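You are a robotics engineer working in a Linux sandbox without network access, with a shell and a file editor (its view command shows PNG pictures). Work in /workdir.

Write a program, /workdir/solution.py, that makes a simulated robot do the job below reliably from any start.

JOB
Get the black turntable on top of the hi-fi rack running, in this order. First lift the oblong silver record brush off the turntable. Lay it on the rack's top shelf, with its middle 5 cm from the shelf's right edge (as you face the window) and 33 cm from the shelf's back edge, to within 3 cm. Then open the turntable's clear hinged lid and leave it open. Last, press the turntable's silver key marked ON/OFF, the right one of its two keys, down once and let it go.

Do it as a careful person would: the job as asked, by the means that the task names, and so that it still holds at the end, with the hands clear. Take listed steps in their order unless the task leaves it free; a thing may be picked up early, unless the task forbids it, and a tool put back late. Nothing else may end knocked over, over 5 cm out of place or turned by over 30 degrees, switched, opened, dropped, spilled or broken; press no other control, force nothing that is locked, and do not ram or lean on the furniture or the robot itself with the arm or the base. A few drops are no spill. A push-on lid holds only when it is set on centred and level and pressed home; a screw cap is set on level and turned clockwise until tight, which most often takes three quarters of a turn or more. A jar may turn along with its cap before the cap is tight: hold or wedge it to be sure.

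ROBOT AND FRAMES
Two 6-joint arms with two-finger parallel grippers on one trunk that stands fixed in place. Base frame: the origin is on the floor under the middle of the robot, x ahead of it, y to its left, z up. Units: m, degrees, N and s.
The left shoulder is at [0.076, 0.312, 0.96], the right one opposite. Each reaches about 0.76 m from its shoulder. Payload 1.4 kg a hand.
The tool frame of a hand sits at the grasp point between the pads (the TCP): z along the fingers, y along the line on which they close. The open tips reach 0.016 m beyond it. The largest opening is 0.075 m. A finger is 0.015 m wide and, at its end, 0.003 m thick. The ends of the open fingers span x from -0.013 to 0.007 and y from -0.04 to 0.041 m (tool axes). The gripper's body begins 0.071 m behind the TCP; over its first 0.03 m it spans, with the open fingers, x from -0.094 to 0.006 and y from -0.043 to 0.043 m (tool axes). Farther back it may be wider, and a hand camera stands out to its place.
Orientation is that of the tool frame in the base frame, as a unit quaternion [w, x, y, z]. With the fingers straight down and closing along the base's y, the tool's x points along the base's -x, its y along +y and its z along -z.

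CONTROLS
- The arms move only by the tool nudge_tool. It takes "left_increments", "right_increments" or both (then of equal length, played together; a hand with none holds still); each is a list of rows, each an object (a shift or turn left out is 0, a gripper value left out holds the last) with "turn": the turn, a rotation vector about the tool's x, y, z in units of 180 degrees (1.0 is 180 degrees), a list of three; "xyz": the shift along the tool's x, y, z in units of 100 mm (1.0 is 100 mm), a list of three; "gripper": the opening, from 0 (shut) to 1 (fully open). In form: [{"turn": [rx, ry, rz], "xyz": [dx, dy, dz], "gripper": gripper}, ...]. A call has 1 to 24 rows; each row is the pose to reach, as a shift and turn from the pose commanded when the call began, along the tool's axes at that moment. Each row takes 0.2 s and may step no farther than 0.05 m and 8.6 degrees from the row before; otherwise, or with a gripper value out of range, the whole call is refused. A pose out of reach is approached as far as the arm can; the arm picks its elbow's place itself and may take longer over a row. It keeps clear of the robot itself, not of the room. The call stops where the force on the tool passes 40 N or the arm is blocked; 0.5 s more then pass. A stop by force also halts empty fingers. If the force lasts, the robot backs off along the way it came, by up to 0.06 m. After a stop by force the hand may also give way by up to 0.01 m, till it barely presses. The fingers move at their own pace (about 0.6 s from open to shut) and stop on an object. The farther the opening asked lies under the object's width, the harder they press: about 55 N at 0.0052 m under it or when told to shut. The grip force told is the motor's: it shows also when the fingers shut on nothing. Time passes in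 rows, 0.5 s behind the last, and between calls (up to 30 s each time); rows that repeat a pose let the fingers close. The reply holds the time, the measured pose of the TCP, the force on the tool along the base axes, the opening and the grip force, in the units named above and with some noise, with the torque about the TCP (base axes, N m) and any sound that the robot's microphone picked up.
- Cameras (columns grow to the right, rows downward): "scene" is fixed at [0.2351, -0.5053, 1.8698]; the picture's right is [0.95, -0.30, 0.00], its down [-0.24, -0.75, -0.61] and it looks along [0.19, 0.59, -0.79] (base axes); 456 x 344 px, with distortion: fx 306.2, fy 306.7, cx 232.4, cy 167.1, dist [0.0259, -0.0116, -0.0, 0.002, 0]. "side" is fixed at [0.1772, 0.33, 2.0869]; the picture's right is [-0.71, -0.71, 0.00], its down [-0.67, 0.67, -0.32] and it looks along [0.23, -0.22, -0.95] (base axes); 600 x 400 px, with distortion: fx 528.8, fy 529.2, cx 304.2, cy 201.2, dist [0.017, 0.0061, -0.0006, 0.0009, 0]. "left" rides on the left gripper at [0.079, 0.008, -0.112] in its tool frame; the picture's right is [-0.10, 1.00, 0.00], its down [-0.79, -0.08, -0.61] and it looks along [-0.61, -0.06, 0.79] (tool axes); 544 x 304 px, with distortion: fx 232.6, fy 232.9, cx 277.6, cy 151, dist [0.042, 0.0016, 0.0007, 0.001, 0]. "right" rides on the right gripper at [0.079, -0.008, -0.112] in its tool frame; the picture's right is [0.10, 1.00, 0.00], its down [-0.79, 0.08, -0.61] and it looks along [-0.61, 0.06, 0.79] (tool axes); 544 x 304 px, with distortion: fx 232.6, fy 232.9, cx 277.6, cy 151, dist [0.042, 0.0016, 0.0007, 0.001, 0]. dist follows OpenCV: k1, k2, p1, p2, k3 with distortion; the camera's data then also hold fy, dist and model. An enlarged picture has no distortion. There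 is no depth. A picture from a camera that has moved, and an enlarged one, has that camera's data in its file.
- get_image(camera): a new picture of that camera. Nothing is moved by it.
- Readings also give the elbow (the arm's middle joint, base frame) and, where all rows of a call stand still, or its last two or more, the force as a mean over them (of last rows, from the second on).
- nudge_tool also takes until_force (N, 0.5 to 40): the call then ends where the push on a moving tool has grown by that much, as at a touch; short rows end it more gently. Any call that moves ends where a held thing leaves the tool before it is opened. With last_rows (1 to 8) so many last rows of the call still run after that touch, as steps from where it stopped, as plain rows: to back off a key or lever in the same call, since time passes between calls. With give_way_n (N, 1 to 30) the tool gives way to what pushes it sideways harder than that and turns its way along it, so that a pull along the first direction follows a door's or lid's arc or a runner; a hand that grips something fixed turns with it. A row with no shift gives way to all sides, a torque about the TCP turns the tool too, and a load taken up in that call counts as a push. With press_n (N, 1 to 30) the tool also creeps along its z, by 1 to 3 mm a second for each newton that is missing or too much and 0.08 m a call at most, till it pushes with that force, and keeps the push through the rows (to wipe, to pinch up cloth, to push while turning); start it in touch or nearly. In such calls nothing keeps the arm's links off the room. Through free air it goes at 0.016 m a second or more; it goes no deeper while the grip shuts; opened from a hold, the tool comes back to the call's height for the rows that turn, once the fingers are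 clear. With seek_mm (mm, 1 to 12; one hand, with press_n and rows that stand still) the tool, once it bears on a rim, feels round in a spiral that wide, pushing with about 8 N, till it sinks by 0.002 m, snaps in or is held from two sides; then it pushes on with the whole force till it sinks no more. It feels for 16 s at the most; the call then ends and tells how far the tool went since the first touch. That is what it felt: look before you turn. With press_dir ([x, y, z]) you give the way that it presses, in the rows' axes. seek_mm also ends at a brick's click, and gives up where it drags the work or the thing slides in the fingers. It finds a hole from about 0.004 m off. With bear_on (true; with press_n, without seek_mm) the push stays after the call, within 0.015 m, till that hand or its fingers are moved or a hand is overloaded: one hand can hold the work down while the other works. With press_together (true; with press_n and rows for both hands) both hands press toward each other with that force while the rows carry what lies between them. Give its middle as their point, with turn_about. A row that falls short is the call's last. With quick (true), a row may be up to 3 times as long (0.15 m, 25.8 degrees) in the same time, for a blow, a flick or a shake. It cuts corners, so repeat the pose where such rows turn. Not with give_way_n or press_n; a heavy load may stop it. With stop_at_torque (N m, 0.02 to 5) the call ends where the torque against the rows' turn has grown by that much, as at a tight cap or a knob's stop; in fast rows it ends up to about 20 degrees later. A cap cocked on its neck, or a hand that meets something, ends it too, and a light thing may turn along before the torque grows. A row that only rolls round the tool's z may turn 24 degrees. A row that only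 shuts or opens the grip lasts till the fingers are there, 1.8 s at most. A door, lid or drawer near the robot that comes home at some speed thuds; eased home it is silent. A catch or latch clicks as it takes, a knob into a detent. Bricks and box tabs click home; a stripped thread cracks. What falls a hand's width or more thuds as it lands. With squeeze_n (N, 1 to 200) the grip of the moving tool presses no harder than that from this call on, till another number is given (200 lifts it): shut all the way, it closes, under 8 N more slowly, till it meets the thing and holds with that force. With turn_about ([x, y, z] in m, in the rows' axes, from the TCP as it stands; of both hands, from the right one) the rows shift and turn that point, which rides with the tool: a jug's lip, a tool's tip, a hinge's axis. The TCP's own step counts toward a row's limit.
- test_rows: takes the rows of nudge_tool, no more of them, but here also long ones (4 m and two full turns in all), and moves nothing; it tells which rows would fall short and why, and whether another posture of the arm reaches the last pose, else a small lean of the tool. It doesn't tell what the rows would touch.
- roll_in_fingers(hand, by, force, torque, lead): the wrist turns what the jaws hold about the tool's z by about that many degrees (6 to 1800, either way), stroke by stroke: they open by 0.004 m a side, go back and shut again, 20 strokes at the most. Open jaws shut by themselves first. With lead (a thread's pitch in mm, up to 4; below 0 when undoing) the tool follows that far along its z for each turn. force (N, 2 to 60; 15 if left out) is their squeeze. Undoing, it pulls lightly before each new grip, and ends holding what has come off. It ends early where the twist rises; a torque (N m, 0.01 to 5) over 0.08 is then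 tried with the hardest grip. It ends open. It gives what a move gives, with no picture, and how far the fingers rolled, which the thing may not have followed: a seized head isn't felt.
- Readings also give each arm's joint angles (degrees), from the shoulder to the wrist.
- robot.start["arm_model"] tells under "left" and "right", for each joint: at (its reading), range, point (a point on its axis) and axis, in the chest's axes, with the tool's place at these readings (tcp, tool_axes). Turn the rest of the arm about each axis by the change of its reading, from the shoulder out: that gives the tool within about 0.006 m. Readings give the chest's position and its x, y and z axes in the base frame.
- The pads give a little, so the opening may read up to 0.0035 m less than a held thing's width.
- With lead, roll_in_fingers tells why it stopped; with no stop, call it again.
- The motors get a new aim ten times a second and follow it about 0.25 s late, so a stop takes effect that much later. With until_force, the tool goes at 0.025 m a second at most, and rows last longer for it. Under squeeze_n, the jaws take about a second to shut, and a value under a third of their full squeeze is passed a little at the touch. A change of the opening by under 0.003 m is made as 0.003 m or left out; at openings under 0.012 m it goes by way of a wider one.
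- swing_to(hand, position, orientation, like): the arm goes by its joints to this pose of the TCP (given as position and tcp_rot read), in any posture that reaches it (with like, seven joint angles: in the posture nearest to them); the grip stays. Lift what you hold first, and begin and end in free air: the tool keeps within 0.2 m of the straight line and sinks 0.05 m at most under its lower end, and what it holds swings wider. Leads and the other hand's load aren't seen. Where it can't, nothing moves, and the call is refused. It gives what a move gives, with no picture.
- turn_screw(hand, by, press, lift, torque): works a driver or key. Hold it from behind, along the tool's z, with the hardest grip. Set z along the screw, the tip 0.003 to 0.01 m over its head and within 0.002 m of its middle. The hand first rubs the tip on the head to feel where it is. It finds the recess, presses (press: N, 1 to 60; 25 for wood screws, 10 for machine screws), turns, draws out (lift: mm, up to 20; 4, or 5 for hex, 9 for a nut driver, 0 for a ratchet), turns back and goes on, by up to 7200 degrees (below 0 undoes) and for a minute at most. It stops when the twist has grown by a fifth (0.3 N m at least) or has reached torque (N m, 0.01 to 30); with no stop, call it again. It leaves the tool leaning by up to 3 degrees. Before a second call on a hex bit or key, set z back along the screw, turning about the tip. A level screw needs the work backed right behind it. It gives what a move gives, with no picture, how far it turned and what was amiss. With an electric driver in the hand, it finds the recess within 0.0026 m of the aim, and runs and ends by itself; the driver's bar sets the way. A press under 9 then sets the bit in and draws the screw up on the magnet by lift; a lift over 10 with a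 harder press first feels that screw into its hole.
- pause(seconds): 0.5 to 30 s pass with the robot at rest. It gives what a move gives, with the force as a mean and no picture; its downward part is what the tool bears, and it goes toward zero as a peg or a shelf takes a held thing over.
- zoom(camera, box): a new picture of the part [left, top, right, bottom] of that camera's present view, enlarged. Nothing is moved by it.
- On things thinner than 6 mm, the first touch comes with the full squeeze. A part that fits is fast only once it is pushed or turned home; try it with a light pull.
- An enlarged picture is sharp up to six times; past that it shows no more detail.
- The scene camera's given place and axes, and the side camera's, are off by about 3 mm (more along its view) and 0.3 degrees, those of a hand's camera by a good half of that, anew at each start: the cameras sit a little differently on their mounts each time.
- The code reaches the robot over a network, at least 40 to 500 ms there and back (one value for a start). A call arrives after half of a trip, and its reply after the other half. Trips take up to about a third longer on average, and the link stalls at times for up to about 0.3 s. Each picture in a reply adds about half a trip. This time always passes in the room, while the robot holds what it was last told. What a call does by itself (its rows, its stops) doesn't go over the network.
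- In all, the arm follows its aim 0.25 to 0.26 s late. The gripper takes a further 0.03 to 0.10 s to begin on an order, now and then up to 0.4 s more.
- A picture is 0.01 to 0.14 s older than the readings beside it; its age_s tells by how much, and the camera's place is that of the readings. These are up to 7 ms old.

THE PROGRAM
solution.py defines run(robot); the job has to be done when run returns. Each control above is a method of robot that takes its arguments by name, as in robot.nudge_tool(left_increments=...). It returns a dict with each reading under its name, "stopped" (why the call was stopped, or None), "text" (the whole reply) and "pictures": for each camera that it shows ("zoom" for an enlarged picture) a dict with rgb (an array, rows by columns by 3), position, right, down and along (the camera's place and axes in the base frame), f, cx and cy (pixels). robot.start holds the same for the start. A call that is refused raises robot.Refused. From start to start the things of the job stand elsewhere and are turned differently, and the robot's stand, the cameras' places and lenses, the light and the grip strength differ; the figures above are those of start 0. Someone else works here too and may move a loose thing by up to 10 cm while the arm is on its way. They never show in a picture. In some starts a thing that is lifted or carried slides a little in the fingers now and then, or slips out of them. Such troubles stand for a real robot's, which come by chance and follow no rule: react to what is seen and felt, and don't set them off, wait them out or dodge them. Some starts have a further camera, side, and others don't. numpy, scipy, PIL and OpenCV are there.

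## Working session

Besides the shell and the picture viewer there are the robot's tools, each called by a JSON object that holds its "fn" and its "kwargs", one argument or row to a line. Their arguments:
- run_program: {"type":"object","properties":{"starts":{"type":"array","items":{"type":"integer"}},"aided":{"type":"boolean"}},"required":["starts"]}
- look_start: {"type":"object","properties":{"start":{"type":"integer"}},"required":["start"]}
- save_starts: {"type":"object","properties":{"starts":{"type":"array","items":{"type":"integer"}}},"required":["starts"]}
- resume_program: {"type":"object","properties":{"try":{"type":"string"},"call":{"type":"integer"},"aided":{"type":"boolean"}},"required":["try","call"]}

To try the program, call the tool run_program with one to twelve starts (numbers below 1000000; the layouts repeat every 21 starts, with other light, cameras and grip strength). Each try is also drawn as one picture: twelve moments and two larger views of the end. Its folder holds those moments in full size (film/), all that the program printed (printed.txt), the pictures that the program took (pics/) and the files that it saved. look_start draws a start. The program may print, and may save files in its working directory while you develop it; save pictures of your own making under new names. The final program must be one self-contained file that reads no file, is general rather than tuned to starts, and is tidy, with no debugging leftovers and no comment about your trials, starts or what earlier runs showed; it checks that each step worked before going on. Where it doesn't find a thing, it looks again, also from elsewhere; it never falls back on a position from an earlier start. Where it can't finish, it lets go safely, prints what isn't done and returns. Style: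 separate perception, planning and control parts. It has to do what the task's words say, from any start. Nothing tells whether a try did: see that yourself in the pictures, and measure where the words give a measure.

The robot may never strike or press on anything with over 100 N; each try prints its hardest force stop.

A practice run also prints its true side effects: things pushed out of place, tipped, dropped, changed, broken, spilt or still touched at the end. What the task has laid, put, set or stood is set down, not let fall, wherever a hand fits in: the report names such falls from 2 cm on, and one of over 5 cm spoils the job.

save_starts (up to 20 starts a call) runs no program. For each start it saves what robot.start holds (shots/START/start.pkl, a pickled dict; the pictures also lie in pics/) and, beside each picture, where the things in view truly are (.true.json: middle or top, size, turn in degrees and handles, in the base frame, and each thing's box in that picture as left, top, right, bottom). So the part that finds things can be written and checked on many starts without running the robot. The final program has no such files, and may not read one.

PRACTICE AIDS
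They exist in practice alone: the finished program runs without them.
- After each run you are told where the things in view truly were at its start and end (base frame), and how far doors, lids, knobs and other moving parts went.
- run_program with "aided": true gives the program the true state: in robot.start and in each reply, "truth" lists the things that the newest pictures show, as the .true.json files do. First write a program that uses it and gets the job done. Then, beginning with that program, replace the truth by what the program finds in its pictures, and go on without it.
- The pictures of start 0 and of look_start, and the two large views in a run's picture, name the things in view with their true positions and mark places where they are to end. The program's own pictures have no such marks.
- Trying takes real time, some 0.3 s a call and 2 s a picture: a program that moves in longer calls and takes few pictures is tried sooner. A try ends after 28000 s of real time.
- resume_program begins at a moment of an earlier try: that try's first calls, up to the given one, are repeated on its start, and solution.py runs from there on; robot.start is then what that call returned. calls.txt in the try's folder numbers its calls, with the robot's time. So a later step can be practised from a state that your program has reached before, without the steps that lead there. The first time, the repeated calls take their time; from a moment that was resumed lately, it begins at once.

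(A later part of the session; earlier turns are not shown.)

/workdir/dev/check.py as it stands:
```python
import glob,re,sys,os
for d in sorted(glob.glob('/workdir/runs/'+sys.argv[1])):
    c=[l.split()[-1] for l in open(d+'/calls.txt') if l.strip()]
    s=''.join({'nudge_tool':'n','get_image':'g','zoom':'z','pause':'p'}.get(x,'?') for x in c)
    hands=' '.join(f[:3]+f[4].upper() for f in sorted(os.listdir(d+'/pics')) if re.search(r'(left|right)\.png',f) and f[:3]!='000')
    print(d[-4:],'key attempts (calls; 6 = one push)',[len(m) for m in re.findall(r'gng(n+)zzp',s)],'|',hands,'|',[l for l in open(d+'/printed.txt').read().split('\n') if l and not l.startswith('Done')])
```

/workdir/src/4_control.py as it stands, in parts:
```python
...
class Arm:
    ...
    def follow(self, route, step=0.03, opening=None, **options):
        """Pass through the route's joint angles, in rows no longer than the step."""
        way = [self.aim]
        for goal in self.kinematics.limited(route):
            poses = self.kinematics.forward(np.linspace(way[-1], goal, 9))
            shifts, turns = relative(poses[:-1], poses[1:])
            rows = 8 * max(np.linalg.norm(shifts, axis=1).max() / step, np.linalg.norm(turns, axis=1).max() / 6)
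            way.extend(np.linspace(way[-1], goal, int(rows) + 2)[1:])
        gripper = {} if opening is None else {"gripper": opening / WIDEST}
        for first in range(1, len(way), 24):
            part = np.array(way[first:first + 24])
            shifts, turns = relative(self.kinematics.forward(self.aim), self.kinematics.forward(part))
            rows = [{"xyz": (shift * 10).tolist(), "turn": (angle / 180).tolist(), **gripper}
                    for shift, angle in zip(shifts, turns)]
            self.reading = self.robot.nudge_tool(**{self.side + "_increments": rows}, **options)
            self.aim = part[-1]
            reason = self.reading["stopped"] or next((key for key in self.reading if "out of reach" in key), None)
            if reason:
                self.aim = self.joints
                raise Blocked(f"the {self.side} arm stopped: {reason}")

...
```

{"fn": "run_program", "kwargs": {
  "starts": [2100,2101,2102,2103,2104,2105,2106,2107,2108,2109,2110,2111],
  "aided": false
}}

```text
start 2100: the program ran to its end; ended at 202 s after 131 calls; force stops 0; side effects: none; picture: runs/055_start2100/film.png
truly, at the start (base frame, m): carbon record brush middle [0.485, 0.108, 1.062], turned 0.0 degrees; turntable lid middle [0.571, 0.254, 1.028], turned to -0.0 degrees (shut 0.0, open 75.0); black turntable start key middle [0.415, 0.089, 0.98], slid to -0.0 (shut 0.0, open 0.002); brass weight middle [0.415, 0.436, 0.986], turned -90.0 degrees; fir cone middle [0.451, -0.478, 0.967], turned -96.0 degrees; stylus box lid middle [0.459, 0.537, 0.916], turned to -0.0 degrees (shut 0.0, open 105.0); stylus box middle [0.46, 0.537, 0.899], turned -90.0 degrees; fir cone middle [0.399, -0.605, 0.965], turned 76.0 degrees; right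 speaker grille middle [0.373, -0.549, 0.639], turned -102.0 degrees; black turntable speed key middle [0.415, 0.129, 0.98], slid to -0.0 (shut 0.0, open 0.002); red ornament middle [0.4, 0.001, 0.649], turned -90.0 degrees; right loudspeaker middle [0.491, -0.574, 0.638], turned -102.0 degrees; record middle [0.59, 0.304, 0.995], turned -90.0 degrees; black turntable platter middle [0.59, 0.304, 0.981], turned to -0.0 degrees (shut 0.0, open 360.0); disc player power key middle [0.398, 0.435, 0.675], slid to -0.0 (shut 0.0, open 0.002); disc player next key middle [0.398, 0.066, 0.701], slid to -0.0 (shut 0.0, open 0.002)
truly, at the end (base frame, m): carbon record brush middle [0.48, -0.043, 0.904], turned 10.0 degrees; turntable lid middle [0.764, 0.254, 1.188], turned to 74.9 degrees (shut 0.0, open 75.0); black turntable start key middle [0.415, 0.089, 0.98], slid to -0.0 (shut 0.0, open 0.002); fir cone middle [0.451, -0.478, 0.967], turned -96.0 degrees; brass weight middle [0.415, 0.436, 0.986], turned -90.0 degrees; fir cone middle [0.399, -0.605, 0.965], turned 76.0 degrees; stylus box lid middle [0.459, 0.537, 0.916], turned to -0.0 degrees (shut 0.0, open 105.0); black turntable speed key middle [0.415, 0.129, 0.98], slid to -0.0 (shut 0.0, open 0.002)
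truly, parts that move: turntable lid turns from 0 (shut) to 75 (open) degrees: -0 at the start, -0 to 74.9 on the way, 74.9 at the end; black turntable start key slides from 0 (shut) to 2 (open) mm: -0 at the start, -0 to 2 on the way, -0 at the end; stylus box lid turns from 0 (shut) to 105 (open) degrees: -0 at the start, -0 to -0 on the way, -0 at the end; black turntable speed key slides from 0 (shut) to 2 (open) mm: -0 at the start, -0 to -0 on the way, -0 at the end; black turntable platter turns from 0 (shut) to 360 (open) degrees: -0 at the start, -0 to 445.7 on the way, 445.7 at the end; disc player power key slides from 0 (shut) to 2 (open) mm: -0 at the start, -0 to -0 on the way, -0 at the end; disc player next key slides from 0 (shut) to 2 (open) mm: -0 at the start, -0 to -0 on the way, -0 at the end; disc player back key slides from 0 (shut) to 2 (open) mm: -0 at the start, -0 to -0 on the way, -0 at the end
Done: the brush lies on the shelf, the lid is open and the turntable runs.

start 2101: the program ran to its end; ended at 200 s after 130 calls; force stops 0; side effects: none; picture: runs/055_start2101/film.png
truly, at the start (base frame, m): carbon record brush middle [0.547, 0.091, 1.062], turned 0.0 degrees; turntable lid middle [0.571, 0.254, 1.028], turned to -0.0 degrees (shut 0.0, open 75.0); black turntable start key middle [0.415, 0.089, 0.98], slid to -0.0 (shut 0.0, open 0.002); brass weight middle [0.415, 0.436, 0.986], turned -90.0 degrees; fir cone middle [0.451, -0.478, 0.967], turned -96.0 degrees; stylus box lid middle [0.459, 0.537, 0.916], turned to -0.0 degrees (shut 0.0, open 105.0); stylus box middle [0.46, 0.537, 0.899], turned -90.0 degrees; fir cone middle [0.399, -0.605, 0.965], turned 76.0 degrees; right speaker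 grille middle [0.373, -0.549, 0.639], turned -102.0 degrees; black turntable speed key middle [0.415, 0.129, 0.98], slid to -0.0 (shut 0.0, open 0.002); right loudspeaker middle [0.491, -0.574, 0.638], turned -102.0 degrees; red ornament middle [0.4, 0.001, 0.649], turned -90.0 degrees; record middle [0.59, 0.304, 0.995], turned -90.0 degrees; black turntable platter middle [0.59, 0.304, 0.981], turned to -0.0 degrees (shut 0.0, open 360.0); disc player power key middle [0.398, 0.435, 0.675], slid to -0.0 (shut 0.0, open 0.002); disc tray middle [0.491, 0.375, 0.726], slid to 0.0 (shut 0.0, open 0.15)
truly, at the end (base frame, m): carbon record brush middle [0.479, -0.045, 0.904], turned 15.0 degrees; turntable lid middle [0.761, 0.254, 1.188], turned to 73.9 degrees (shut 0.0, open 75.0); black turntable start key middle [0.415, 0.089, 0.98], slid to -0.0 (shut 0.0, open 0.002); fir cone middle [0.451, -0.478, 0.967], turned -96.0 degrees; brass weight middle [0.415, 0.436, 0.986], turned -90.0 degrees; fir cone middle [0.399, -0.605, 0.965], turned 76.0 degrees; stylus box lid middle [0.459, 0.537, 0.916], turned to -0.0 degrees (shut 0.0, open 105.0); stylus box middle [0.46, 0.537, 0.899], turned -90.0 degrees; black turntable speed key middle [0.415, 0.129, 0.98], slid to -0.0 (shut 0.0, open 0.002)
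truly, parts that move: turntable lid turns from 0 (shut) to 75 (open) degrees: -0 at the start, -0 to 73.9 on the way, 73.9 at the end; black turntable start key slides from 0 (shut) to 2 (open) mm: -0 at the start, -0 to 2 on the way, -0 at the end; stylus box lid turns from 0 (shut) to 105 (open) degrees: -0 at the start, -0 to -0 on the way, -0 at the end; black turntable speed key slides from 0 (shut) to 2 (open) mm: -0 at the start, -0 to -0 on the way, -0 at the end; black turntable platter turns from 0 (shut) to 360 (open) degrees: -0 at the start, -0 to 323.7 on the way, 323.7 at the end; disc player power key slides from 0 (shut) to 2 (open) mm: -0 at the start, -0 to -0 on the way, -0 at the end; disc tray slides from 0 (shut) to 150 (open) mm: 0 at the start, 0 to 0 on the way, 0 at the end; disc player next key slides from 0 (shut) to 2 (open) mm: -0 at the start, -0 to -0 on the way, -0 at the end
Done: the brush lies on the shelf, the lid is open and the turntable runs.

start 2102: the program ran to its end; ended at 231 s after 172 calls; force stops 0; side effects: none; picture: runs/055_start2102/film.png
truly, at the start (base frame, m): carbon record brush middle [0.628, 0.131, 1.062], turned 0.0 degrees; turntable lid middle [0.621, 0.204, 1.028], turned to -0.0 degrees (shut 0.0, open 75.0); black turntable start key middle [0.465, 0.039, 0.98], slid to -0.0 (shut 0.0, open 0.002); brass weight middle [0.465, 0.386, 0.986], turned -90.0 degrees; fir cone middle [0.501, -0.528, 0.967], turned -96.0 degrees; stylus box lid middle [0.509, 0.487, 0.916], turned to -0.0 degrees (shut 0.0, open 105.0); stylus box middle [0.51, 0.487, 0.899], turned -90.0 degrees; red ornament middle [0.45, -0.049, 0.649], turned -90.0 degrees; disc player next key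 middle [0.448, 0.016, 0.701], slid to -0.0 (shut 0.0, open 0.002); fir cone middle [0.449, -0.655, 0.965], turned 76.0 degrees; right speaker grille middle [0.423, -0.599, 0.639], turned -102.0 degrees; black turntable speed key middle [0.465, 0.079, 0.98], slid to -0.0 (shut 0.0, open 0.002); disc player back key middle [0.448, 0.052, 0.701], slid to -0.0 (shut 0.0, open 0.002); disc player power key middle [0.448, 0.385, 0.675], slid to -0.0 (shut 0.0, open 0.002); disc player stop key middle [0.448, 0.092, 0.701], slid to -0.0 (shut 0.0, open 0.002); right loudspeaker middle [0.541, -0.624, 0.638], turned -102.0 degrees
truly, at the end (base frame, m): carbon record brush middle [0.524, -0.094, 0.904], turned 24.0 degrees; turntable lid middle [0.806, 0.204, 1.188], turned to 72.7 degrees (shut 0.0, open 75.0); black turntable start key middle [0.465, 0.039, 0.98], slid to -0.0 (shut 0.0, open 0.002); brass weight middle [0.465, 0.386, 0.986], turned -90.0 degrees; fir cone middle [0.501, -0.528, 0.967], turned -96.0 degrees; stylus box lid middle [0.509, 0.487, 0.916], turned to -0.0 degrees (shut 0.0, open 105.0); stylus box middle [0.51, 0.487, 0.899], turned -90.0 degrees; fir cone middle [0.449, -0.655, 0.965], turned 76.0 degrees; black turntable speed key middle [0.465, 0.079, 0.98], slid to -0.0 (shut 0.0, open 0.002)
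truly, parts that move: turntable lid turns from 0 (shut) to 75 (open) degrees: -0 at the start, -0 to 72.7 on the way, 72.7 at the end; black turntable start key slides from 0 (shut) to 2 (open) mm: -0 at the start, -0 to 2 on the way, -0 at the end; stylus box lid turns from 0 (shut) to 105 (open) degrees: -0 at the start, -0 to -0 on the way, -0 at the end; disc player next key slides from 0 (shut) to 2 (open) mm: -0 at the start, -0 to -0 on the way, -0 at the end; black turntable speed key slides from 0 (shut) to 2 (open) mm: -0 at the start, -0 to -0 on the way, -0 at the end; disc player back key slides from 0 (shut) to 2 (open) mm: -0 at the start, -0 to -0 on the way, -0 at the end; disc player power key slides from 0 (shut) to 2 (open) mm: -0 at the start, -0 to -0 on the way, -0 at the end; disc player stop key slides from 0 (shut) to 2 (open) mm: -0 at the start, -0 to -0 on the way, -0 at the end
the left arm stopped: stopped in row 5 (left hand): the held thing left the tool; the commanded pose is now the measured one
Done: the brush lies on the shelf, the lid is open and the turntable runs.

start 2103: the program ran to its end; ended at 183 s after 138 calls; force stops 0; side effects: none; picture: runs/055_start2103/film.png
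truly, at the start (base frame, m): carbon record brush middle [0.509, -0.01, 1.062], turned 0.0 degrees; turntable lid middle [0.621, 0.204, 1.028], turned to -0.0 degrees (shut 0.0, open 75.0); black turntable start key middle [0.465, 0.039, 0.98], slid to -0.0 (shut 0.0, open 0.002); brass weight middle [0.465, 0.386, 0.986], turned -90.0 degrees; fir cone middle [0.501, -0.528, 0.967], turned -96.0 degrees; stylus box lid middle [0.509, 0.487, 0.916], turned to -0.0 degrees (shut 0.0, open 105.0); stylus box middle [0.51, 0.487, 0.899], turned -90.0 degrees; red ornament middle [0.45, -0.049, 0.649], turned -90.0 degrees; disc player next key middle [0.448, 0.016, 0.701], slid to -0.0 (shut 0.0, open 0.002); fir cone middle [0.449, -0.655, 0.965], turned 76.0 degrees; right speaker grille middle [0.423, -0.599, 0.639], turned -102.0 degrees; black turntable speed key middle [0.465, 0.079, 0.98], slid to -0.0 (shut 0.0, open 0.002); disc player back key middle [0.448, 0.052, 0.701], slid to -0.0 (shut 0.0, open 0.002); disc player power key middle [0.448, 0.385, 0.675], slid to -0.0 (shut 0.0, open 0.002); disc player stop key middle [0.448, 0.092, 0.701], slid to -0.0 (shut 0.0, open 0.002); right loudspeaker middle [0.541, -0.624, 0.638], turned -102.0 degrees
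truly, at the end (base frame, m): carbon record brush middle [0.532, -0.092, 0.904], turned 23.0 degrees; turntable lid middle [0.802, 0.204, 1.187], turned to 71.6 degrees (shut 0.0, open 75.0); black turntable start key middle [0.465, 0.039, 0.98], slid to -0.0 (shut 0.0, open 0.002); fir cone middle [0.501, -0.528, 0.967], turned -96.0 degrees; brass weight middle [0.465, 0.386, 0.986], turned -90.0 degrees; stylus box lid middle [0.509, 0.487, 0.916], turned to -0.0 degrees (shut 0.0, open 105.0); fir cone middle [0.449, -0.655, 0.965], turned 76.0 degrees; black turntable speed key middle [0.465, 0.079, 0.98], slid to -0.0 (shut 0.0, open 0.002)
truly, parts that move: turntable lid turns from 0 (shut) to 75 (open) degrees: -0 at the start, -0 to 71.6 on the way, 71.6 at the end; black turntable start key slides from 0 (shut) to 2 (open) mm: -0 at the start, -0 to 2 on the way, -0 at the end; stylus box lid turns from 0 (shut) to 105 (open) degrees: -0 at the start, -0 to -0 on the way, -0 at the end; disc player next key slides from 0 (shut) to 2 (open) mm: -0 at the start, -0 to -0 on the way, -0 at the end; black turntable speed key slides from 0 (shut) to 2 (open) mm: -0 at the start, -0 to -0 on the way, -0 at the end; disc player back key slides from 0 (shut) to 2 (open) mm: -0 at the start, -0 to -0 on the way, -0 at the end; disc player power key slides from 0 (shut) to 2 (open) mm: -0 at the start, -0 to -0 on the way, -0 at the end; disc player stop key slides from 0 (shut) to 2 (open) mm: -0 at the start, -0 to -0 on the way, -0 at the end
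the left arm stopped: stopped in row 1 (left hand): the arm was blocked (hand on something outside); the commanded pose is now the measured one
Done: the brush lies on the shelf, the lid is open and the turntable runs.

start 2104: the program ran to its end; ended at 176 s after 128 calls; force stops 0; side effects: none; picture: runs/055_start2104/film.png
truly, at the start (base frame, m): carbon record brush middle [0.481, 0.09, 1.062], turned 0.0 degrees; turntable lid middle [0.571, 0.254, 1.028], turned to -0.0 degrees (shut 0.0, open 75.0); black turntable start key middle [0.415, 0.089, 0.98], slid to -0.0 (shut 0.0, open 0.002); brass weight middle [0.415, 0.436, 0.986], turned -90.0 degrees; fir cone middle [0.451, -0.478, 0.967], turned -96.0 degrees; stylus box lid middle [0.459, 0.537, 0.916], turned to -0.0 degrees (shut 0.0, open 105.0); stylus box middle [0.46, 0.537, 0.899], turned -90.0 degrees; right speaker grille middle [0.373, -0.549, 0.639], turned -102.0 degrees; black turntable speed key middle [0.415, 0.129, 0.98], slid to -0.0 (shut 0.0, open 0.002); right loudspeaker middle [0.491, -0.574, 0.638], turned -102.0 degrees; red ornament middle [0.4, 0.001, 0.649], turned -90.0 degrees; record middle [0.59, 0.304, 0.995], turned -90.0 degrees; black turntable platter middle [0.59, 0.304, 0.981], turned to -0.0 degrees (shut 0.0, open 360.0); disc player power key middle [0.398, 0.435, 0.675], slid to -0.0 (shut 0.0, open 0.002); disc player next key middle [0.398, 0.066, 0.701], slid to -0.0 (shut 0.0, open 0.002); disc tray middle [0.491, 0.375, 0.726], slid to 0.0 (shut 0.0, open 0.15)
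truly, at the end (base frame, m): carbon record brush middle [0.473, -0.041, 0.904], turned 25.0 degrees; turntable lid middle [0.759, 0.254, 1.188], turned to 73.6 degrees (shut 0.0, open 75.0); black turntable start key middle [0.415, 0.089, 0.98], slid to -0.0 (shut 0.0, open 0.002); fir cone middle [0.399, -0.605, 0.965], turned 76.0 degrees; fir cone middle [0.451, -0.478, 0.967], turned -96.0 degrees; brass weight middle [0.415, 0.436, 0.986], turned -90.0 degrees; stylus box lid middle [0.459, 0.537, 0.916], turned to -0.0 degrees (shut 0.0, open 105.0); stylus box middle [0.46, 0.537, 0.899], turned -90.0 degrees; right speaker grille middle [0.373, -0.549, 0.639], turned -102.0 degrees
truly, parts that move: turntable lid turns from 0 (shut) to 75 (open) degrees: -0 at the start, -0 to 73.6 on the way, 73.6 at the end; black turntable start key slides from 0 (shut) to 2 (open) mm: -0 at the start, -0 to 2 on the way, -0 at the end; stylus box lid turns from 0 (shut) to 105 (open) degrees: -0 at the start, -0 to -0 on the way, -0 at the end; black turntable speed key slides from 0 (shut) to 2 (open) mm: -0 at the start, -0 to -0 on the way, -0 at the end; black turntable platter turns from 0 (shut) to 360 (open) degrees: -0 at the start, -0 to 313.7 on the way, 313.7 at the end; disc player power key slides from 0 (shut) to 2 (open) mm: -0 at the start, -0 to -0 on the way, -0 at the end; disc player next key slides from 0 (shut) to 2 (open) mm: -0 at the start, -0 to -0 on the way, -0 at the end; disc tray slides from 0 (shut) to 150 (open) mm: 0 at the start, 0 to 0 on the way, 0 at the end
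Done: the brush lies on the shelf, the lid is open and the turntable runs.

start 2105: the program ran to its end; ended at 239 s after 131 calls; force stops 0; side effects: none; picture: runs/055_start2105/film.png
truly, at the start (base frame, m): carbon record brush middle [0.508, 0.135, 1.062], turned 0.0 degrees; turntable lid middle [0.571, 0.254, 1.028], turned to -0.0 degrees (shut 0.0, open 75.0); black turntable start key middle [0.415, 0.089, 0.98], slid to -0.0 (shut 0.0, open 0.002); brass weight middle [0.415, 0.436, 0.986], turned -90.0 degrees; fir cone middle [0.451, -0.478, 0.967], turned -96.0 degrees; stylus box lid middle [0.459, 0.537, 0.916], turned to -0.0 degrees (shut 0.0, open 105.0); stylus box middle [0.46, 0.537, 0.899], turned -90.0 degrees; right speaker grille middle [0.373, -0.549, 0.639], turned -102.0 degrees; right loudspeaker middle [0.491, -0.574, 0.638], turned -102.0 degrees; red ornament middle [0.4, 0.001, 0.649], turned -90.0 degrees; black turntable speed key middle [0.415, 0.129, 0.98], slid to -0.0 (shut 0.0, open 0.002); record middle [0.59, 0.304, 0.995], turned -90.0 degrees; black turntable platter middle [0.59, 0.304, 0.981], turned to -0.0 degrees (shut 0.0, open 360.0); disc player power key middle [0.398, 0.435, 0.675], slid to -0.0 (shut 0.0, open 0.002); disc player next key middle [0.398, 0.066, 0.701], slid to -0.0 (shut 0.0, open 0.002); disc tray middle [0.491, 0.375, 0.726], slid to 0.0 (shut 0.0, open 0.15)
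truly, at the end (base frame, m): carbon record brush middle [0.476, -0.051, 0.904], turned 15.0 degrees; turntable lid middle [0.748, 0.254, 1.187], turned to 70.4 degrees (shut 0.0, open 75.0); black turntable start key middle [0.415, 0.089, 0.98], slid to -0.0 (shut 0.0, open 0.002); fir cone middle [0.451, -0.478, 0.967], turned -96.0 degrees; brass weight middle [0.415, 0.436, 0.986], turned -90.0 degrees; fir cone middle [0.399, -0.605, 0.965], turned 76.0 degrees; stylus box lid middle [0.459, 0.537, 0.916], turned to -0.0 degrees (shut 0.0, open 105.0); black turntable speed key middle [0.415, 0.129, 0.98], slid to -0.0 (shut 0.0, open 0.002)
truly, parts that move: turntable lid turns from 0 (shut) to 75 (open) degrees: -0 at the start, -0 to 70.4 on the way, 70.4 at the end; black turntable start key slides from 0 (shut) to 2 (open) mm: -0 at the start, -0 to 2 on the way, -0 at the end; stylus box lid turns from 0 (shut) to 105 (open) degrees: -0 at the start, -0 to -0 on the way, -0 at the end; black turntable speed key slides from 0 (shut) to 2 (open) mm: -0 at the start, -0 to -0 on the way, -0 at the end; black turntable platter turns from 0 (shut) to 360 (open) degrees: -0 at the start, -0 to 429.7 on the way, 429.7 at the end; disc player power key slides from 0 (shut) to 2 (open) mm: -0 at the start, -0 to -0 on the way, -0 at the end; disc player next key slides from 0 (shut) to 2 (open) mm: -0 at the start, -0 to -0 on the way, -0 at the end; disc tray slides from 0 (shut) to 150 (open) mm: 0 at the start, 0 to 0 on the way, 0 at the end
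Done: the brush lies on the shelf, the lid is open and the turntable runs.

start 2106: the program ran to its end; ended at 238 s after 165 calls; force stops 0; side effects: none; picture: runs/055_start2106/film.png
truly, at the start (base frame, m): carbon record brush middle [0.563, 0.111, 1.062], turned 0.0 degrees; turntable lid middle [0.621, 0.204, 1.028], turned to -0.0 degrees (shut 0.0, open 75.0); black turntable start key middle [0.465, 0.039, 0.98], slid to -0.0 (shut 0.0, open 0.002); brass weight middle [0.465, 0.386, 0.986], turned -90.0 degrees; fir cone middle [0.501, -0.528, 0.967], turned -96.0 degrees; stylus box lid middle [0.509, 0.487, 0.916], turned to -0.0 degrees (shut 0.0, open 105.0); stylus box middle [0.51, 0.487, 0.899], turned -90.0 degrees; red ornament middle [0.45, -0.049, 0.649], turned -90.0 degrees; disc player next key middle [0.448, 0.016, 0.701], slid to -0.0 (shut 0.0, open 0.002); right speaker grille middle [0.423, -0.599, 0.639], turned -102.0 degrees; black turntable speed key middle [0.465, 0.079, 0.98], slid to -0.0 (shut 0.0, open 0.002); disc player back key middle [0.448, 0.052, 0.701], slid to -0.0 (shut 0.0, open 0.002); disc player power key middle [0.448, 0.385, 0.675], slid to -0.0 (shut 0.0, open 0.002); right loudspeaker middle [0.541, -0.624, 0.638], turned -102.0 degrees; disc player stop key middle [0.448, 0.092, 0.701], slid to -0.0 (shut 0.0, open 0.002); black turntable cue lever middle [0.682, 0.024, 0.985], turned to -0.0 degrees (shut 0.0, open 50.0)
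truly, at the end (base frame, m): carbon record brush middle [0.52, -0.096, 0.904], turned 25.0 degrees; turntable lid middle [0.801, 0.204, 1.187], turned to 71.4 degrees (shut 0.0, open 75.0); black turntable start key middle [0.465, 0.039, 0.98], slid to -0.0 (shut 0.0, open 0.002); fir cone middle [0.501, -0.528, 0.967], turned -96.0 degrees; brass weight middle [0.465, 0.386, 0.986], turned -90.0 degrees; fir cone middle [0.449, -0.655, 0.965], turned 76.0 degrees; stylus box lid middle [0.509, 0.487, 0.916], turned to -0.0 degrees (shut 0.0, open 105.0)
truly, parts that move: turntable lid turns from 0 (shut) to 75 (open) degrees: -0 at the start, -0 to 71.4 on the way, 71.4 at the end; black turntable start key slides from 0 (shut) to 2 (open) mm: -0 at the start, -0 to 2 on the way, -0 at the end; stylus box lid turns from 0 (shut) to 105 (open) degrees: -0 at the start, -0 to -0 on the way, -0 at the end; disc player next key slides from 0 (shut) to 2 (open) mm: -0 at the start, -0 to -0 on the way, -0 at the end; black turntable speed key slides from 0 (shut) to 2 (open) mm: -0 at the start, -0 to -0 on the way, -0 at the end; disc player back key slides from 0 (shut) to 2 (open) mm: -0 at the start, -0 to -0 on the way, -0 at the end; disc player power key slides from 0 (shut) to 2 (open) mm: -0 at the start, -0 to -0 on the way, -0 at the end; disc player stop key slides from 0 (shut) to 2 (open) mm: -0 at the start, -0 to -0 on the way, -0 at the end
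the brush has slid in the fingers
Done: the brush lies on the shelf, the lid is open and the turntable runs.

start 2107: the program ran to its end; ended at 171 s after 124 calls; force stops 0; side effects: none; picture: runs/055_start2107/film.png
truly, at the start (base frame, m): carbon record brush middle [0.576, 0.058, 1.062], turned 0.0 degrees; turntable lid middle [0.621, 0.204, 1.028], turned to -0.0 degrees (shut 0.0, open 75.0); black turntable start key middle [0.465, 0.039, 0.98], slid to -0.0 (shut 0.0, open 0.002); brass weight middle [0.465, 0.386, 0.986], turned -90.0 degrees; stylus box lid middle [0.509, 0.487, 0.916], turned to -0.0 degrees (shut 0.0, open 105.0); stylus box middle [0.51, 0.487, 0.899], turned -90.0 degrees; red ornament middle [0.45, -0.049, 0.649], turned -90.0 degrees; disc player next key middle [0.448, 0.016, 0.701], slid to -0.0 (shut 0.0, open 0.002); right speaker grille middle [0.423, -0.599, 0.639], turned -102.0 degrees; black turntable speed key middle [0.465, 0.079, 0.98], slid to -0.0 (shut 0.0, open 0.002); disc player back key middle [0.448, 0.052, 0.701], slid to -0.0 (shut 0.0, open 0.002); disc player power key middle [0.448, 0.385, 0.675], slid to -0.0 (shut 0.0, open 0.002); right loudspeaker middle [0.541, -0.624, 0.638], turned -102.0 degrees; disc player stop key middle [0.448, 0.092, 0.701], slid to -0.0 (shut 0.0, open 0.002); black turntable cue lever middle [0.682, 0.024, 0.985], turned to -0.0 degrees (shut 0.0, open 50.0)
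truly, at the end (base frame, m): carbon record brush middle [0.525, -0.092, 0.904], turned 27.0 degrees; turntable lid middle [0.798, 0.204, 1.187], turned to 70.3 degrees (shut 0.0, open 75.0); black turntable start key middle [0.465, 0.039, 0.98], slid to -0.0 (shut 0.0, open 0.002); fir cone middle [0.501, -0.528, 0.967], turned -96.0 degrees; brass weight middle [0.465, 0.386, 0.986], turned -90.0 degrees; stylus box lid middle [0.509, 0.487, 0.916], turned to -0.0 degrees (shut 0.0, open 105.0); stylus box middle [0.51, 0.487, 0.899], turned -90.0 degrees; fir cone middle [0.449, -0.655, 0.965], turned 76.0 degrees; black turntable speed key middle [0.465, 0.079, 0.98], slid to -0.0 (shut 0.0, open 0.002)
truly, parts that move: turntable lid turns from 0 (shut) to 75 (open) degrees: -0 at the start, -0 to 70.3 on the way, 70.3 at the end; black turntable start key slides from 0 (shut) to 2 (open) mm: -0 at the start, -0 to 2 on the way, -0 at the end; stylus box lid turns from 0 (shut) to 105 (open) degrees: -0 at the start, -0 to -0 on the way, -0 at the end; disc player next key slides from 0 (shut) to 2 (open) mm: -0 at the start, -0 to -0 on the way, -0 at the end; black turntable speed key slides from 0 (shut) to 2 (open) mm: -0 at the start, -0 to -0 on the way, -0 at the end; disc player back key slides from 0 (shut) to 2 (open) mm: -0 at the start, -0 to -0 on the way, -0 at the end; disc player power key slides from 0 (shut) to 2 (open) mm: -0 at the start, -0 to -0 on the way, -0 at the end; disc player stop key slides from 0 (shut) to 2 (open) mm: -0 at the start, -0 to -0 on the way, -0 at the end
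Done: the brush lies on the shelf, the lid is open and the turntable runs.

start 2108: the program ran to its end; ended at 175 s after 131 calls; force stops 0; side effects: none; picture: runs/055_start2108/film.png
truly, at the start (base frame, m): carbon record brush middle [0.554, -0.119, 1.062], turned -45.0 degrees; turntable lid middle [0.654, -0.154, 1.028], turned to -0.0 degrees (shut 0.0, open 75.0); black turntable start key middle [0.427, -0.16, 0.98], slid to -0.0 (shut 0.0, open 0.002); red ornament middle [0.354, -0.211, 0.649], turned -135.0 degrees; black turntable cue lever middle [0.57, -0.324, 0.985], turned to -0.0 degrees (shut 0.0, open 50.0); disc player next key middle [0.399, -0.164, 0.701], slid to -0.0 (shut 0.0, open 0.002); black turntable speed key middle [0.455, -0.132, 0.98], slid to -0.0 (shut 0.0, open 0.002); fir cone middle [0.051, -0.587, 0.967], turned -141.0 degrees; disc player back key middle [0.424, -0.139, 0.701], slid to -0.0 (shut 0.0, open 0.002); disc player stop key middle [0.453, -0.11, 0.701], slid to -0.0 (shut 0.0, open 0.002); brass weight middle [0.672, 0.086, 0.986], turned -135.0 degrees; black turntable arm tube middle [0.629, -0.341, 1.022], turned to -0.1 degrees (shut 0.0, open 14.0); black turntable tonearm middle [0.634, -0.346, 1.016], turned to -0.0 degrees (shut 0.0, open 51.0); fir cone middle [0.619, -0.004, 0.791], turned -131.0 degrees; disc player power key middle [0.66, 0.097, 0.675], slid to -0.0 (shut 0.0, open 0.002); disc player pause key middle [0.479, -0.083, 0.701], slid to -0.0 (shut 0.0, open 0.002)
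truly, at the end (base frame, m): carbon record brush middle [0.376, -0.292, 0.904], turned -19.0 degrees; turntable lid middle [0.785, -0.284, 1.188], turned to 72.7 degrees (shut 0.0, open 75.0); black turntable start key middle [0.427, -0.16, 0.98], slid to -0.0 (shut 0.0, open 0.002); fir cone middle [0.051, -0.587, 0.967], turned -141.0 degrees; fir cone middle [-0.075, -0.639, 0.965], turned 31.0 degrees; black turntable cue lever middle [0.57, -0.324, 0.985], turned to -0.0 degrees (shut 0.0, open 50.0); black turntable arm tube middle [0.629, -0.341, 1.022], turned to -0.1 degrees (shut 0.0, open 14.0); brass weight middle [0.672, 0.086, 0.986], turned -135.0 degrees; black turntable speed key middle [0.455, -0.132, 0.98], slid to -0.0 (shut 0.0, open 0.002); black turntable tonearm middle [0.634, -0.346, 1.016], turned to 0.0 degrees (shut 0.0, open 51.0)
truly, parts that move: turntable lid turns from 0 (shut) to 75 (open) degrees: -0 at the start, -0 to 72.7 on the way, 72.7 at the end; black turntable start key slides from 0 (shut) to 2 (open) mm: -0 at the start, -0 to 2 on the way, -0 at the end; black turntable cue lever turns from 0 (shut) to 50 (open) degrees: -0 at the start, -0 to -0 on the way, -0 at the end; disc player next key slides from 0 (shut) to 2 (open) mm: -0 at the start, -0 to -0 on the way, -0 at the end; black turntable speed key slides from 0 (shut) to 2 (open) mm: -0 at the start, -0 to -0 on the way, -0 at the end; disc player back key slides from 0 (shut) to 2 (open) mm: -0 at the start, -0 to -0 on the way, -0 at the end; disc player stop key slides from 0 (shut) to 2 (open) mm: -0 at the start, -0 to -0 on the way, -0 at the end; black turntable arm tube turns from 0 (shut) to 14 (open) degrees: -0.1 at the start, -0.1 to -0.1 on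 the way, -0.1 at the end
Done: the brush lies on the shelf, the lid is open and the turntable runs.

start 2109: the program ran to its end; ended at 222 s after 147 calls; force stops 0; side effects: none; picture: runs/055_start2109/film.png
truly, at the start (base frame, m): carbon record brush middle [0.606, 0.144, 1.062], turned 0.0 degrees; turntable lid middle [0.621, 0.204, 1.028], turned to -0.0 degrees (shut 0.0, open 75.0); black turntable start key middle [0.465, 0.039, 0.98], slid to -0.0 (shut 0.0, open 0.002); brass weight middle [0.465, 0.386, 0.986], turned -90.0 degrees; fir cone middle [0.501, -0.528, 0.967], turned -96.0 degrees; stylus box lid middle [0.509, 0.487, 0.916], turned to -0.0 degrees (shut 0.0, open 105.0); stylus box middle [0.51, 0.487, 0.899], turned -90.0 degrees; red ornament middle [0.45, -0.049, 0.649], turned -90.0 degrees; disc player next key middle [0.448, 0.016, 0.701], slid to -0.0 (shut 0.0, open 0.002); right speaker grille middle [0.423, -0.599, 0.639], turned -102.0 degrees; black turntable speed key middle [0.465, 0.079, 0.98], slid to -0.0 (shut 0.0, open 0.002); disc player back key middle [0.448, 0.052, 0.701], slid to -0.0 (shut 0.0, open 0.002); disc player power key middle [0.448, 0.385, 0.675], slid to -0.0 (shut 0.0, open 0.002); right loudspeaker middle [0.541, -0.624, 0.638], turned -102.0 degrees; disc player stop key middle [0.448, 0.092, 0.701], slid to -0.0 (shut 0.0, open 0.002); black turntable cue lever middle [0.682, 0.024, 0.985], turned to -0.0 degrees (shut 0.0, open 50.0)
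truly, at the end (base frame, m): carbon record brush middle [0.534, -0.088, 0.904], turned 25.0 degrees; turntable lid middle [0.807, 0.204, 1.188], turned to 72.8 degrees (shut 0.0, open 75.0); black turntable start key middle [0.465, 0.039, 0.98], slid to -0.0 (shut 0.0, open 0.002); fir cone middle [0.501, -0.528, 0.967], turned -96.0 degrees; brass weight middle [0.465, 0.386, 0.986], turned -90.0 degrees; fir cone middle [0.449, -0.655, 0.965], turned 76.0 degrees; stylus box lid middle [0.509, 0.487, 0.916], turned to -0.0 degrees (shut 0.0, open 105.0)
truly, parts that move: turntable lid turns from 0 (shut) to 75 (open) degrees: -0 at the start, -0 to 72.8 on the way, 72.8 at the end; black turntable start key slides from 0 (shut) to 2 (open) mm: -0 at the start, -0 to 2 on the way, -0 at the end; stylus box lid turns from 0 (shut) to 105 (open) degrees: -0 at the start, -0 to -0 on the way, -0 at the end; disc player next key slides from 0 (shut) to 2 (open) mm: -0 at the start, -0 to -0 on the way, -0 at the end; black turntable speed key slides from 0 (shut) to 2 (open) mm: -0 at the start, -0 to -0 on the way, -0 at the end; disc player back key slides from 0 (shut) to 2 (open) mm: -0 at the start, -0 to -0 on the way, -0 at the end; disc player power key slides from 0 (shut) to 2 (open) mm: -0 at the start, -0 to -0 on the way, -0 at the end; disc player stop key slides from 0 (shut) to 2 (open) mm: -0 at the start, -0 to -0 on the way, -0 at the end
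Done: the brush lies on the shelf, the lid is open and the turntable runs.

start 2110: the program ran to its end; ended at 167 s after 126 calls; force stops 0; side effects: none; picture: runs/055_start2110/film.png
truly, at the start (base frame, m): carbon record brush middle [0.558, 0.074, 1.062], turned 0.0 degrees; turntable lid middle [0.621, 0.204, 1.028], turned to -0.0 degrees (shut 0.0, open 75.0); black turntable start key middle [0.465, 0.039, 0.98], slid to -0.0 (shut 0.0, open 0.002); brass weight middle [0.465, 0.386, 0.986], turned -90.0 degrees; fir cone middle [0.501, -0.528, 0.967], turned -96.0 degrees; stylus box lid middle [0.509, 0.487, 0.916], turned to -0.0 degrees (shut 0.0, open 105.0); stylus box middle [0.51, 0.487, 0.899], turned -90.0 degrees; red ornament middle [0.45, -0.049, 0.649], turned -90.0 degrees; disc player next key middle [0.448, 0.016, 0.701], slid to -0.0 (shut 0.0, open 0.002); fir cone middle [0.449, -0.655, 0.965], turned 76.0 degrees; right speaker grille middle [0.423, -0.599, 0.639], turned -102.0 degrees; black turntable speed key middle [0.465, 0.079, 0.98], slid to -0.0 (shut 0.0, open 0.002); disc player back key middle [0.448, 0.052, 0.701], slid to -0.0 (shut 0.0, open 0.002); disc player power key middle [0.448, 0.385, 0.675], slid to -0.0 (shut 0.0, open 0.002); right loudspeaker middle [0.541, -0.624, 0.638], turned -102.0 degrees; disc player stop key middle [0.448, 0.092, 0.701], slid to -0.0 (shut 0.0, open 0.002)
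truly, at the end (base frame, m): carbon record brush middle [0.526, -0.092, 0.904], turned 28.0 degrees; turntable lid middle [0.807, 0.204, 1.188], turned to 73.0 degrees (shut 0.0, open 75.0); black turntable start key middle [0.465, 0.039, 0.98], slid to -0.0 (shut 0.0, open 0.002); brass weight middle [0.465, 0.386, 0.986], turned -90.0 degrees; fir cone middle [0.501, -0.528, 0.967], turned -96.0 degrees; stylus box lid middle [0.509, 0.487, 0.916], turned to -0.0 degrees (shut 0.0, open 105.0); stylus box middle [0.51, 0.487, 0.899], turned -90.0 degrees; fir cone middle [0.449, -0.655, 0.965], turned 76.0 degrees; black turntable speed key middle [0.465, 0.079, 0.98], slid to -0.0 (shut 0.0, open 0.002)
truly, parts that move: turntable lid turns from 0 (shut) to 75 (open) degrees: -0 at the start, -0 to 73 on the way, 73 at the end; black turntable start key slides from 0 (shut) to 2 (open) mm: -0 at the start, -0 to 2 on the way, -0 at the end; stylus box lid turns from 0 (shut) to 105 (open) degrees: -0 at the start, -0 to -0 on the way, -0 at the end; disc player next key slides from 0 (shut) to 2 (open) mm: -0 at the start, -0 to -0 on the way, -0 at the end; black turntable speed key slides from 0 (shut) to 2 (open) mm: -0 at the start, -0 to -0 on the way, -0 at the end; disc player back key slides from 0 (shut) to 2 (open) mm: -0 at the start, -0 to -0 on the way, -0 at the end; disc player power key slides from 0 (shut) to 2 (open) mm: -0 at the start, -0 to -0 on the way, -0 at the end; disc player stop key slides from 0 (shut) to 2 (open) mm: -0 at the start, -0 to -0 on the way, -0 at the end
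Done: the brush lies on the shelf, the lid is open and the turntable runs.

start 2111: the program ran to its end; ended at 195 s after 127 calls; force stops 0; side effects: none; picture: runs/055_start2111/film.png
truly, at the start (base frame, m): carbon record brush middle [0.561, 0.048, 1.062], turned 0.0 degrees; turntable lid middle [0.571, 0.254, 1.028], turned to -0.0 degrees (shut 0.0, open 75.0); black turntable start key middle [0.415, 0.089, 0.98], slid to -0.0 (shut 0.0, open 0.002); brass weight middle [0.415, 0.436, 0.986], turned -90.0 degrees; fir cone middle [0.451, -0.478, 0.967], turned -96.0 degrees; stylus box lid middle [0.459, 0.537, 0.916], turned to -0.0 degrees (shut 0.0, open 105.0); stylus box middle [0.46, 0.537, 0.899], turned -90.0 degrees; right speaker grille middle [0.373, -0.549, 0.639], turned -102.0 degrees; black turntable speed key middle [0.415, 0.129, 0.98], slid to -0.0 (shut 0.0, open 0.002); red ornament middle [0.4, 0.001, 0.649], turned -90.0 degrees; right loudspeaker middle [0.491, -0.574, 0.638], turned -102.0 degrees; record middle [0.59, 0.304, 0.995], turned -90.0 degrees; black turntable platter middle [0.59, 0.304, 0.981], turned to -0.0 degrees (shut 0.0, open 360.0); disc player power key middle [0.398, 0.435, 0.675], slid to -0.0 (shut 0.0, open 0.002); disc player next key middle [0.398, 0.066, 0.701], slid to -0.0 (shut 0.0, open 0.002); disc tray middle [0.491, 0.375, 0.726], slid to 0.0 (shut 0.0, open 0.15)
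truly, at the end (base frame, m): carbon record brush middle [0.471, -0.042, 0.904], turned 17.0 degrees; turntable lid middle [0.763, 0.254, 1.188], turned to 74.7 degrees (shut 0.0, open 75.0); black turntable start key middle [0.415, 0.089, 0.98], slid to -0.0 (shut 0.0, open 0.002); fir cone middle [0.399, -0.605, 0.965], turned 76.0 degrees; fir cone middle [0.451, -0.478, 0.967], turned -96.0 degrees; brass weight middle [0.415, 0.436, 0.986], turned -90.0 degrees; stylus box lid middle [0.459, 0.537, 0.916], turned to -0.0 degrees (shut 0.0, open 105.0); right speaker grille middle [0.373, -0.549, 0.639], turned -102.0 degrees
truly, parts that move: turntable lid turns from 0 (shut) to 75 (open) degrees: -0 at the start, -0 to 74.7 on the way, 74.7 at the end; black turntable start key slides from 0 (shut) to 2 (open) mm: -0 at the start, -0 to 2 on the way, -0 at the end; stylus box lid turns from 0 (shut) to 105 (open) degrees: -0 at the start, -0 to -0 on the way, -0 at the end; black turntable speed key slides from 0 (shut) to 2 (open) mm: -0 at the start, -0 to -0 on the way, -0 at the end; black turntable platter turns from 0 (shut) to 360 (open) degrees: -0 at the start, -0 to 399.7 on the way, 399.7 at the end; disc player power key slides from 0 (shut) to 2 (open) mm: -0 at the start, -0 to -0 on the way, -0 at the end; disc player next key slides from 0 (shut) to 2 (open) mm: -0 at the start, -0 to -0 on the way, -0 at the end; disc tray slides from 0 (shut) to 150 (open) mm: 0 at the start, 0 to 0 on the way, 0 at the end
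Done: the brush lies on the shelf, the lid is open and the turntable runs.
```

```bash
cd /workdir && python3 dev/check.py '*_start21[01]?'
```

```text
2100 key attempts (calls; 6 = one push) [6] | 023L 027L 029L 045L 143L 145L | []
2101 key attempts (calls; 6 = one push) [6] | 018L 022L 024L 042L 140L 142L | []
2102 key attempts (calls; 6 = one push) [6] | 022L 026L 028L 047L 051L 053L 068L 076R 080R 082R 099R 185L 187L | ['the left arm stopped: stopped in row 5 (left hand): the held thing left the tool; the commanded pose is now the measured one']
2103 key attempts (calls; 6 = one push) [6] | 016R 020R 022R 039R 148L 150L | ['the left arm stopped: stopped in row 1 (left hand): the arm was blocked (hand on something outside); the commanded pose is now the measured one']
2104 key attempts (calls; 6 = one push) [6] | 018R 022R 024R 041R 136L 138L | []
2105 key attempts (calls; 6 = one push) [6] | 019L 023L 025L 044L 144L 146L | []
2106 key attempts (calls; 6 = one push) [6] | 018L 022L 024L 041L 049R 053R 055R 061R 068R 072R 074R 091R 180L 182L | ['the brush has slid in the fingers']
2107 key attempts (calls; 6 = one push) [6] | 017R 021R 023R 041R 133L 135L | []
2108 key attempts (calls; 6 = one push) [5] | 020R 024R 026R 045R 141R 144R | []
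2109 key attempts (calls; 6 = one push) [6] | 018L 022L 024L 039L 047R 051R 053R 070R 159L 161L | []
2110 key attempts (calls; 6 = one push) [6] | 017R 021R 023R 042R 134L 136L | []
2111 key attempts (calls; 6 = one push) [6] | 018L 022L 024L 041L 137L 139L | []
```

```bash
cd /workdir
python3 - <<'E'
import math
A,B,C=(0.470,-0.040),(0.520,-0.090),(0.375,-0.290)
r={2100:((0.48,-0.043),A),2101:((0.479,-0.045),A),2102:((0.524,-0.094),B),2103:((0.532,-0.092),B),2104:((0.473,-0.041),A),2105:((0.476,-0.051),A),2106:((0.52,-0.096),B),2107:((0.525,-0.092),B),2108:((0.376,-0.292),C),2109:((0.534,-0.088),B),2110:((0.526,-0.092),B),2111:((0.471,-0.042),A)}
print({k:round(1000*math.dist(p,g)) for k,(p,g) in r.items()})
E
sed -n 30,112p runs/055_start2103/calls.txt | sed 's/ s / /; s/nudge_tool/n/' | tr '\n' ';'; echo; sed -n '/def open_lid/,/def bear_on_lid/p' src/4_control.py
```

```text
{2100: 10, 2101: 10, 2102: 6, 2103: 12, 2104: 3, 2105: 13, 2106: 6, 2107: 5, 2108: 2, 2109: 14, 2110: 6, 2111: 2}
30 38.9 n;31 40.1 n;32 41.3 n;33 41.4 get_image;34 45.0 n;35 45.1 zoom;36 45.2 zoom;37 45.5 zoom;38 45.7 zoom;39 51.0 n;40 52.4 n;41 53.2 n;42 54.0 n;43 55.0 n;44 55.8 n;45 56.6 n;46 57.4 n;47 58.2 n;48 59.0 n;49 60.3 n;50 61.1 n;51 62.1 n;52 66.9 n;53 67.0 zoom;54 67.1 zoom;55 72.1 n;56 73.5 n;57 74.3 n;58 75.1 n;59 76.3 n;60 77.1 n;61 78.1 n;62 78.9 n;63 79.8 n;64 80.6 n;65 81.4 n;66 82.2 n;67 83.0 n;68 83.9 n;69 84.7 n;70 85.5 n;71 86.3 n;72 87.1 n;73 87.9 n;74 88.7 n;75 89.5 n;76 90.7 n;77 91.5 n;78 92.3 n;79 93.1 n;80 94.7 n;81 95.7 n;82 99.9 n;83 100.0 zoom;84 100.1 zoom;85 105.6 n;86 107.2 n;87 108.4 n;88 109.4 n;89 110.4 n;90 111.4 n;91 112.4 n;92 113.4 n;93 114.4 n;94 115.4 n;95 116.4 n;96 117.4 n;97 118.4 n;98 119.4 n;99 120.2 n;100 122.5 n;101 127.9 n;102 129.3 n;103 129.4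 zoom;104 129.5 zoom;105 135.5 n;106 137.7 n;107 140.4 n;108 141.4 n;109 142.4 n;110 143.2 n;111 144.1 n;112 144.9 n;
    def open_lid(self):
        self.rest()
        shut_views, felt = self.eyes.close_ups(*LID_SWEEP), 0.0
        for attempt in range(8):
            stroke = plan_lift(self.models, self.lid_angle) if self.lid_angle > 0.7 * RUB_ANGLE else None
            try:
                if stroke:
                    self.lift_lid(stroke)
                elif self.lid_angle < RUB_ANGLE:
                    self.rub_lid_up(attempt)
                else:
                    break
            except Blocked as trouble:
                print(trouble)
            felt = max(felt, self.lid_angle)
            self.rest()
            self.lid_angle = find_lid(self.eyes.close_ups(*LID_SWEEP), shut_views, felt)
            if self.lid_angle > LID_STOP - 6:
                break
        if self.lid_angle < 0.8 * LID_STOP:
            raise Unfinished("the lid would not open fully")

    def bear_on_lid(self, arm, stroke, angle, effort, pressure=0.0):
```

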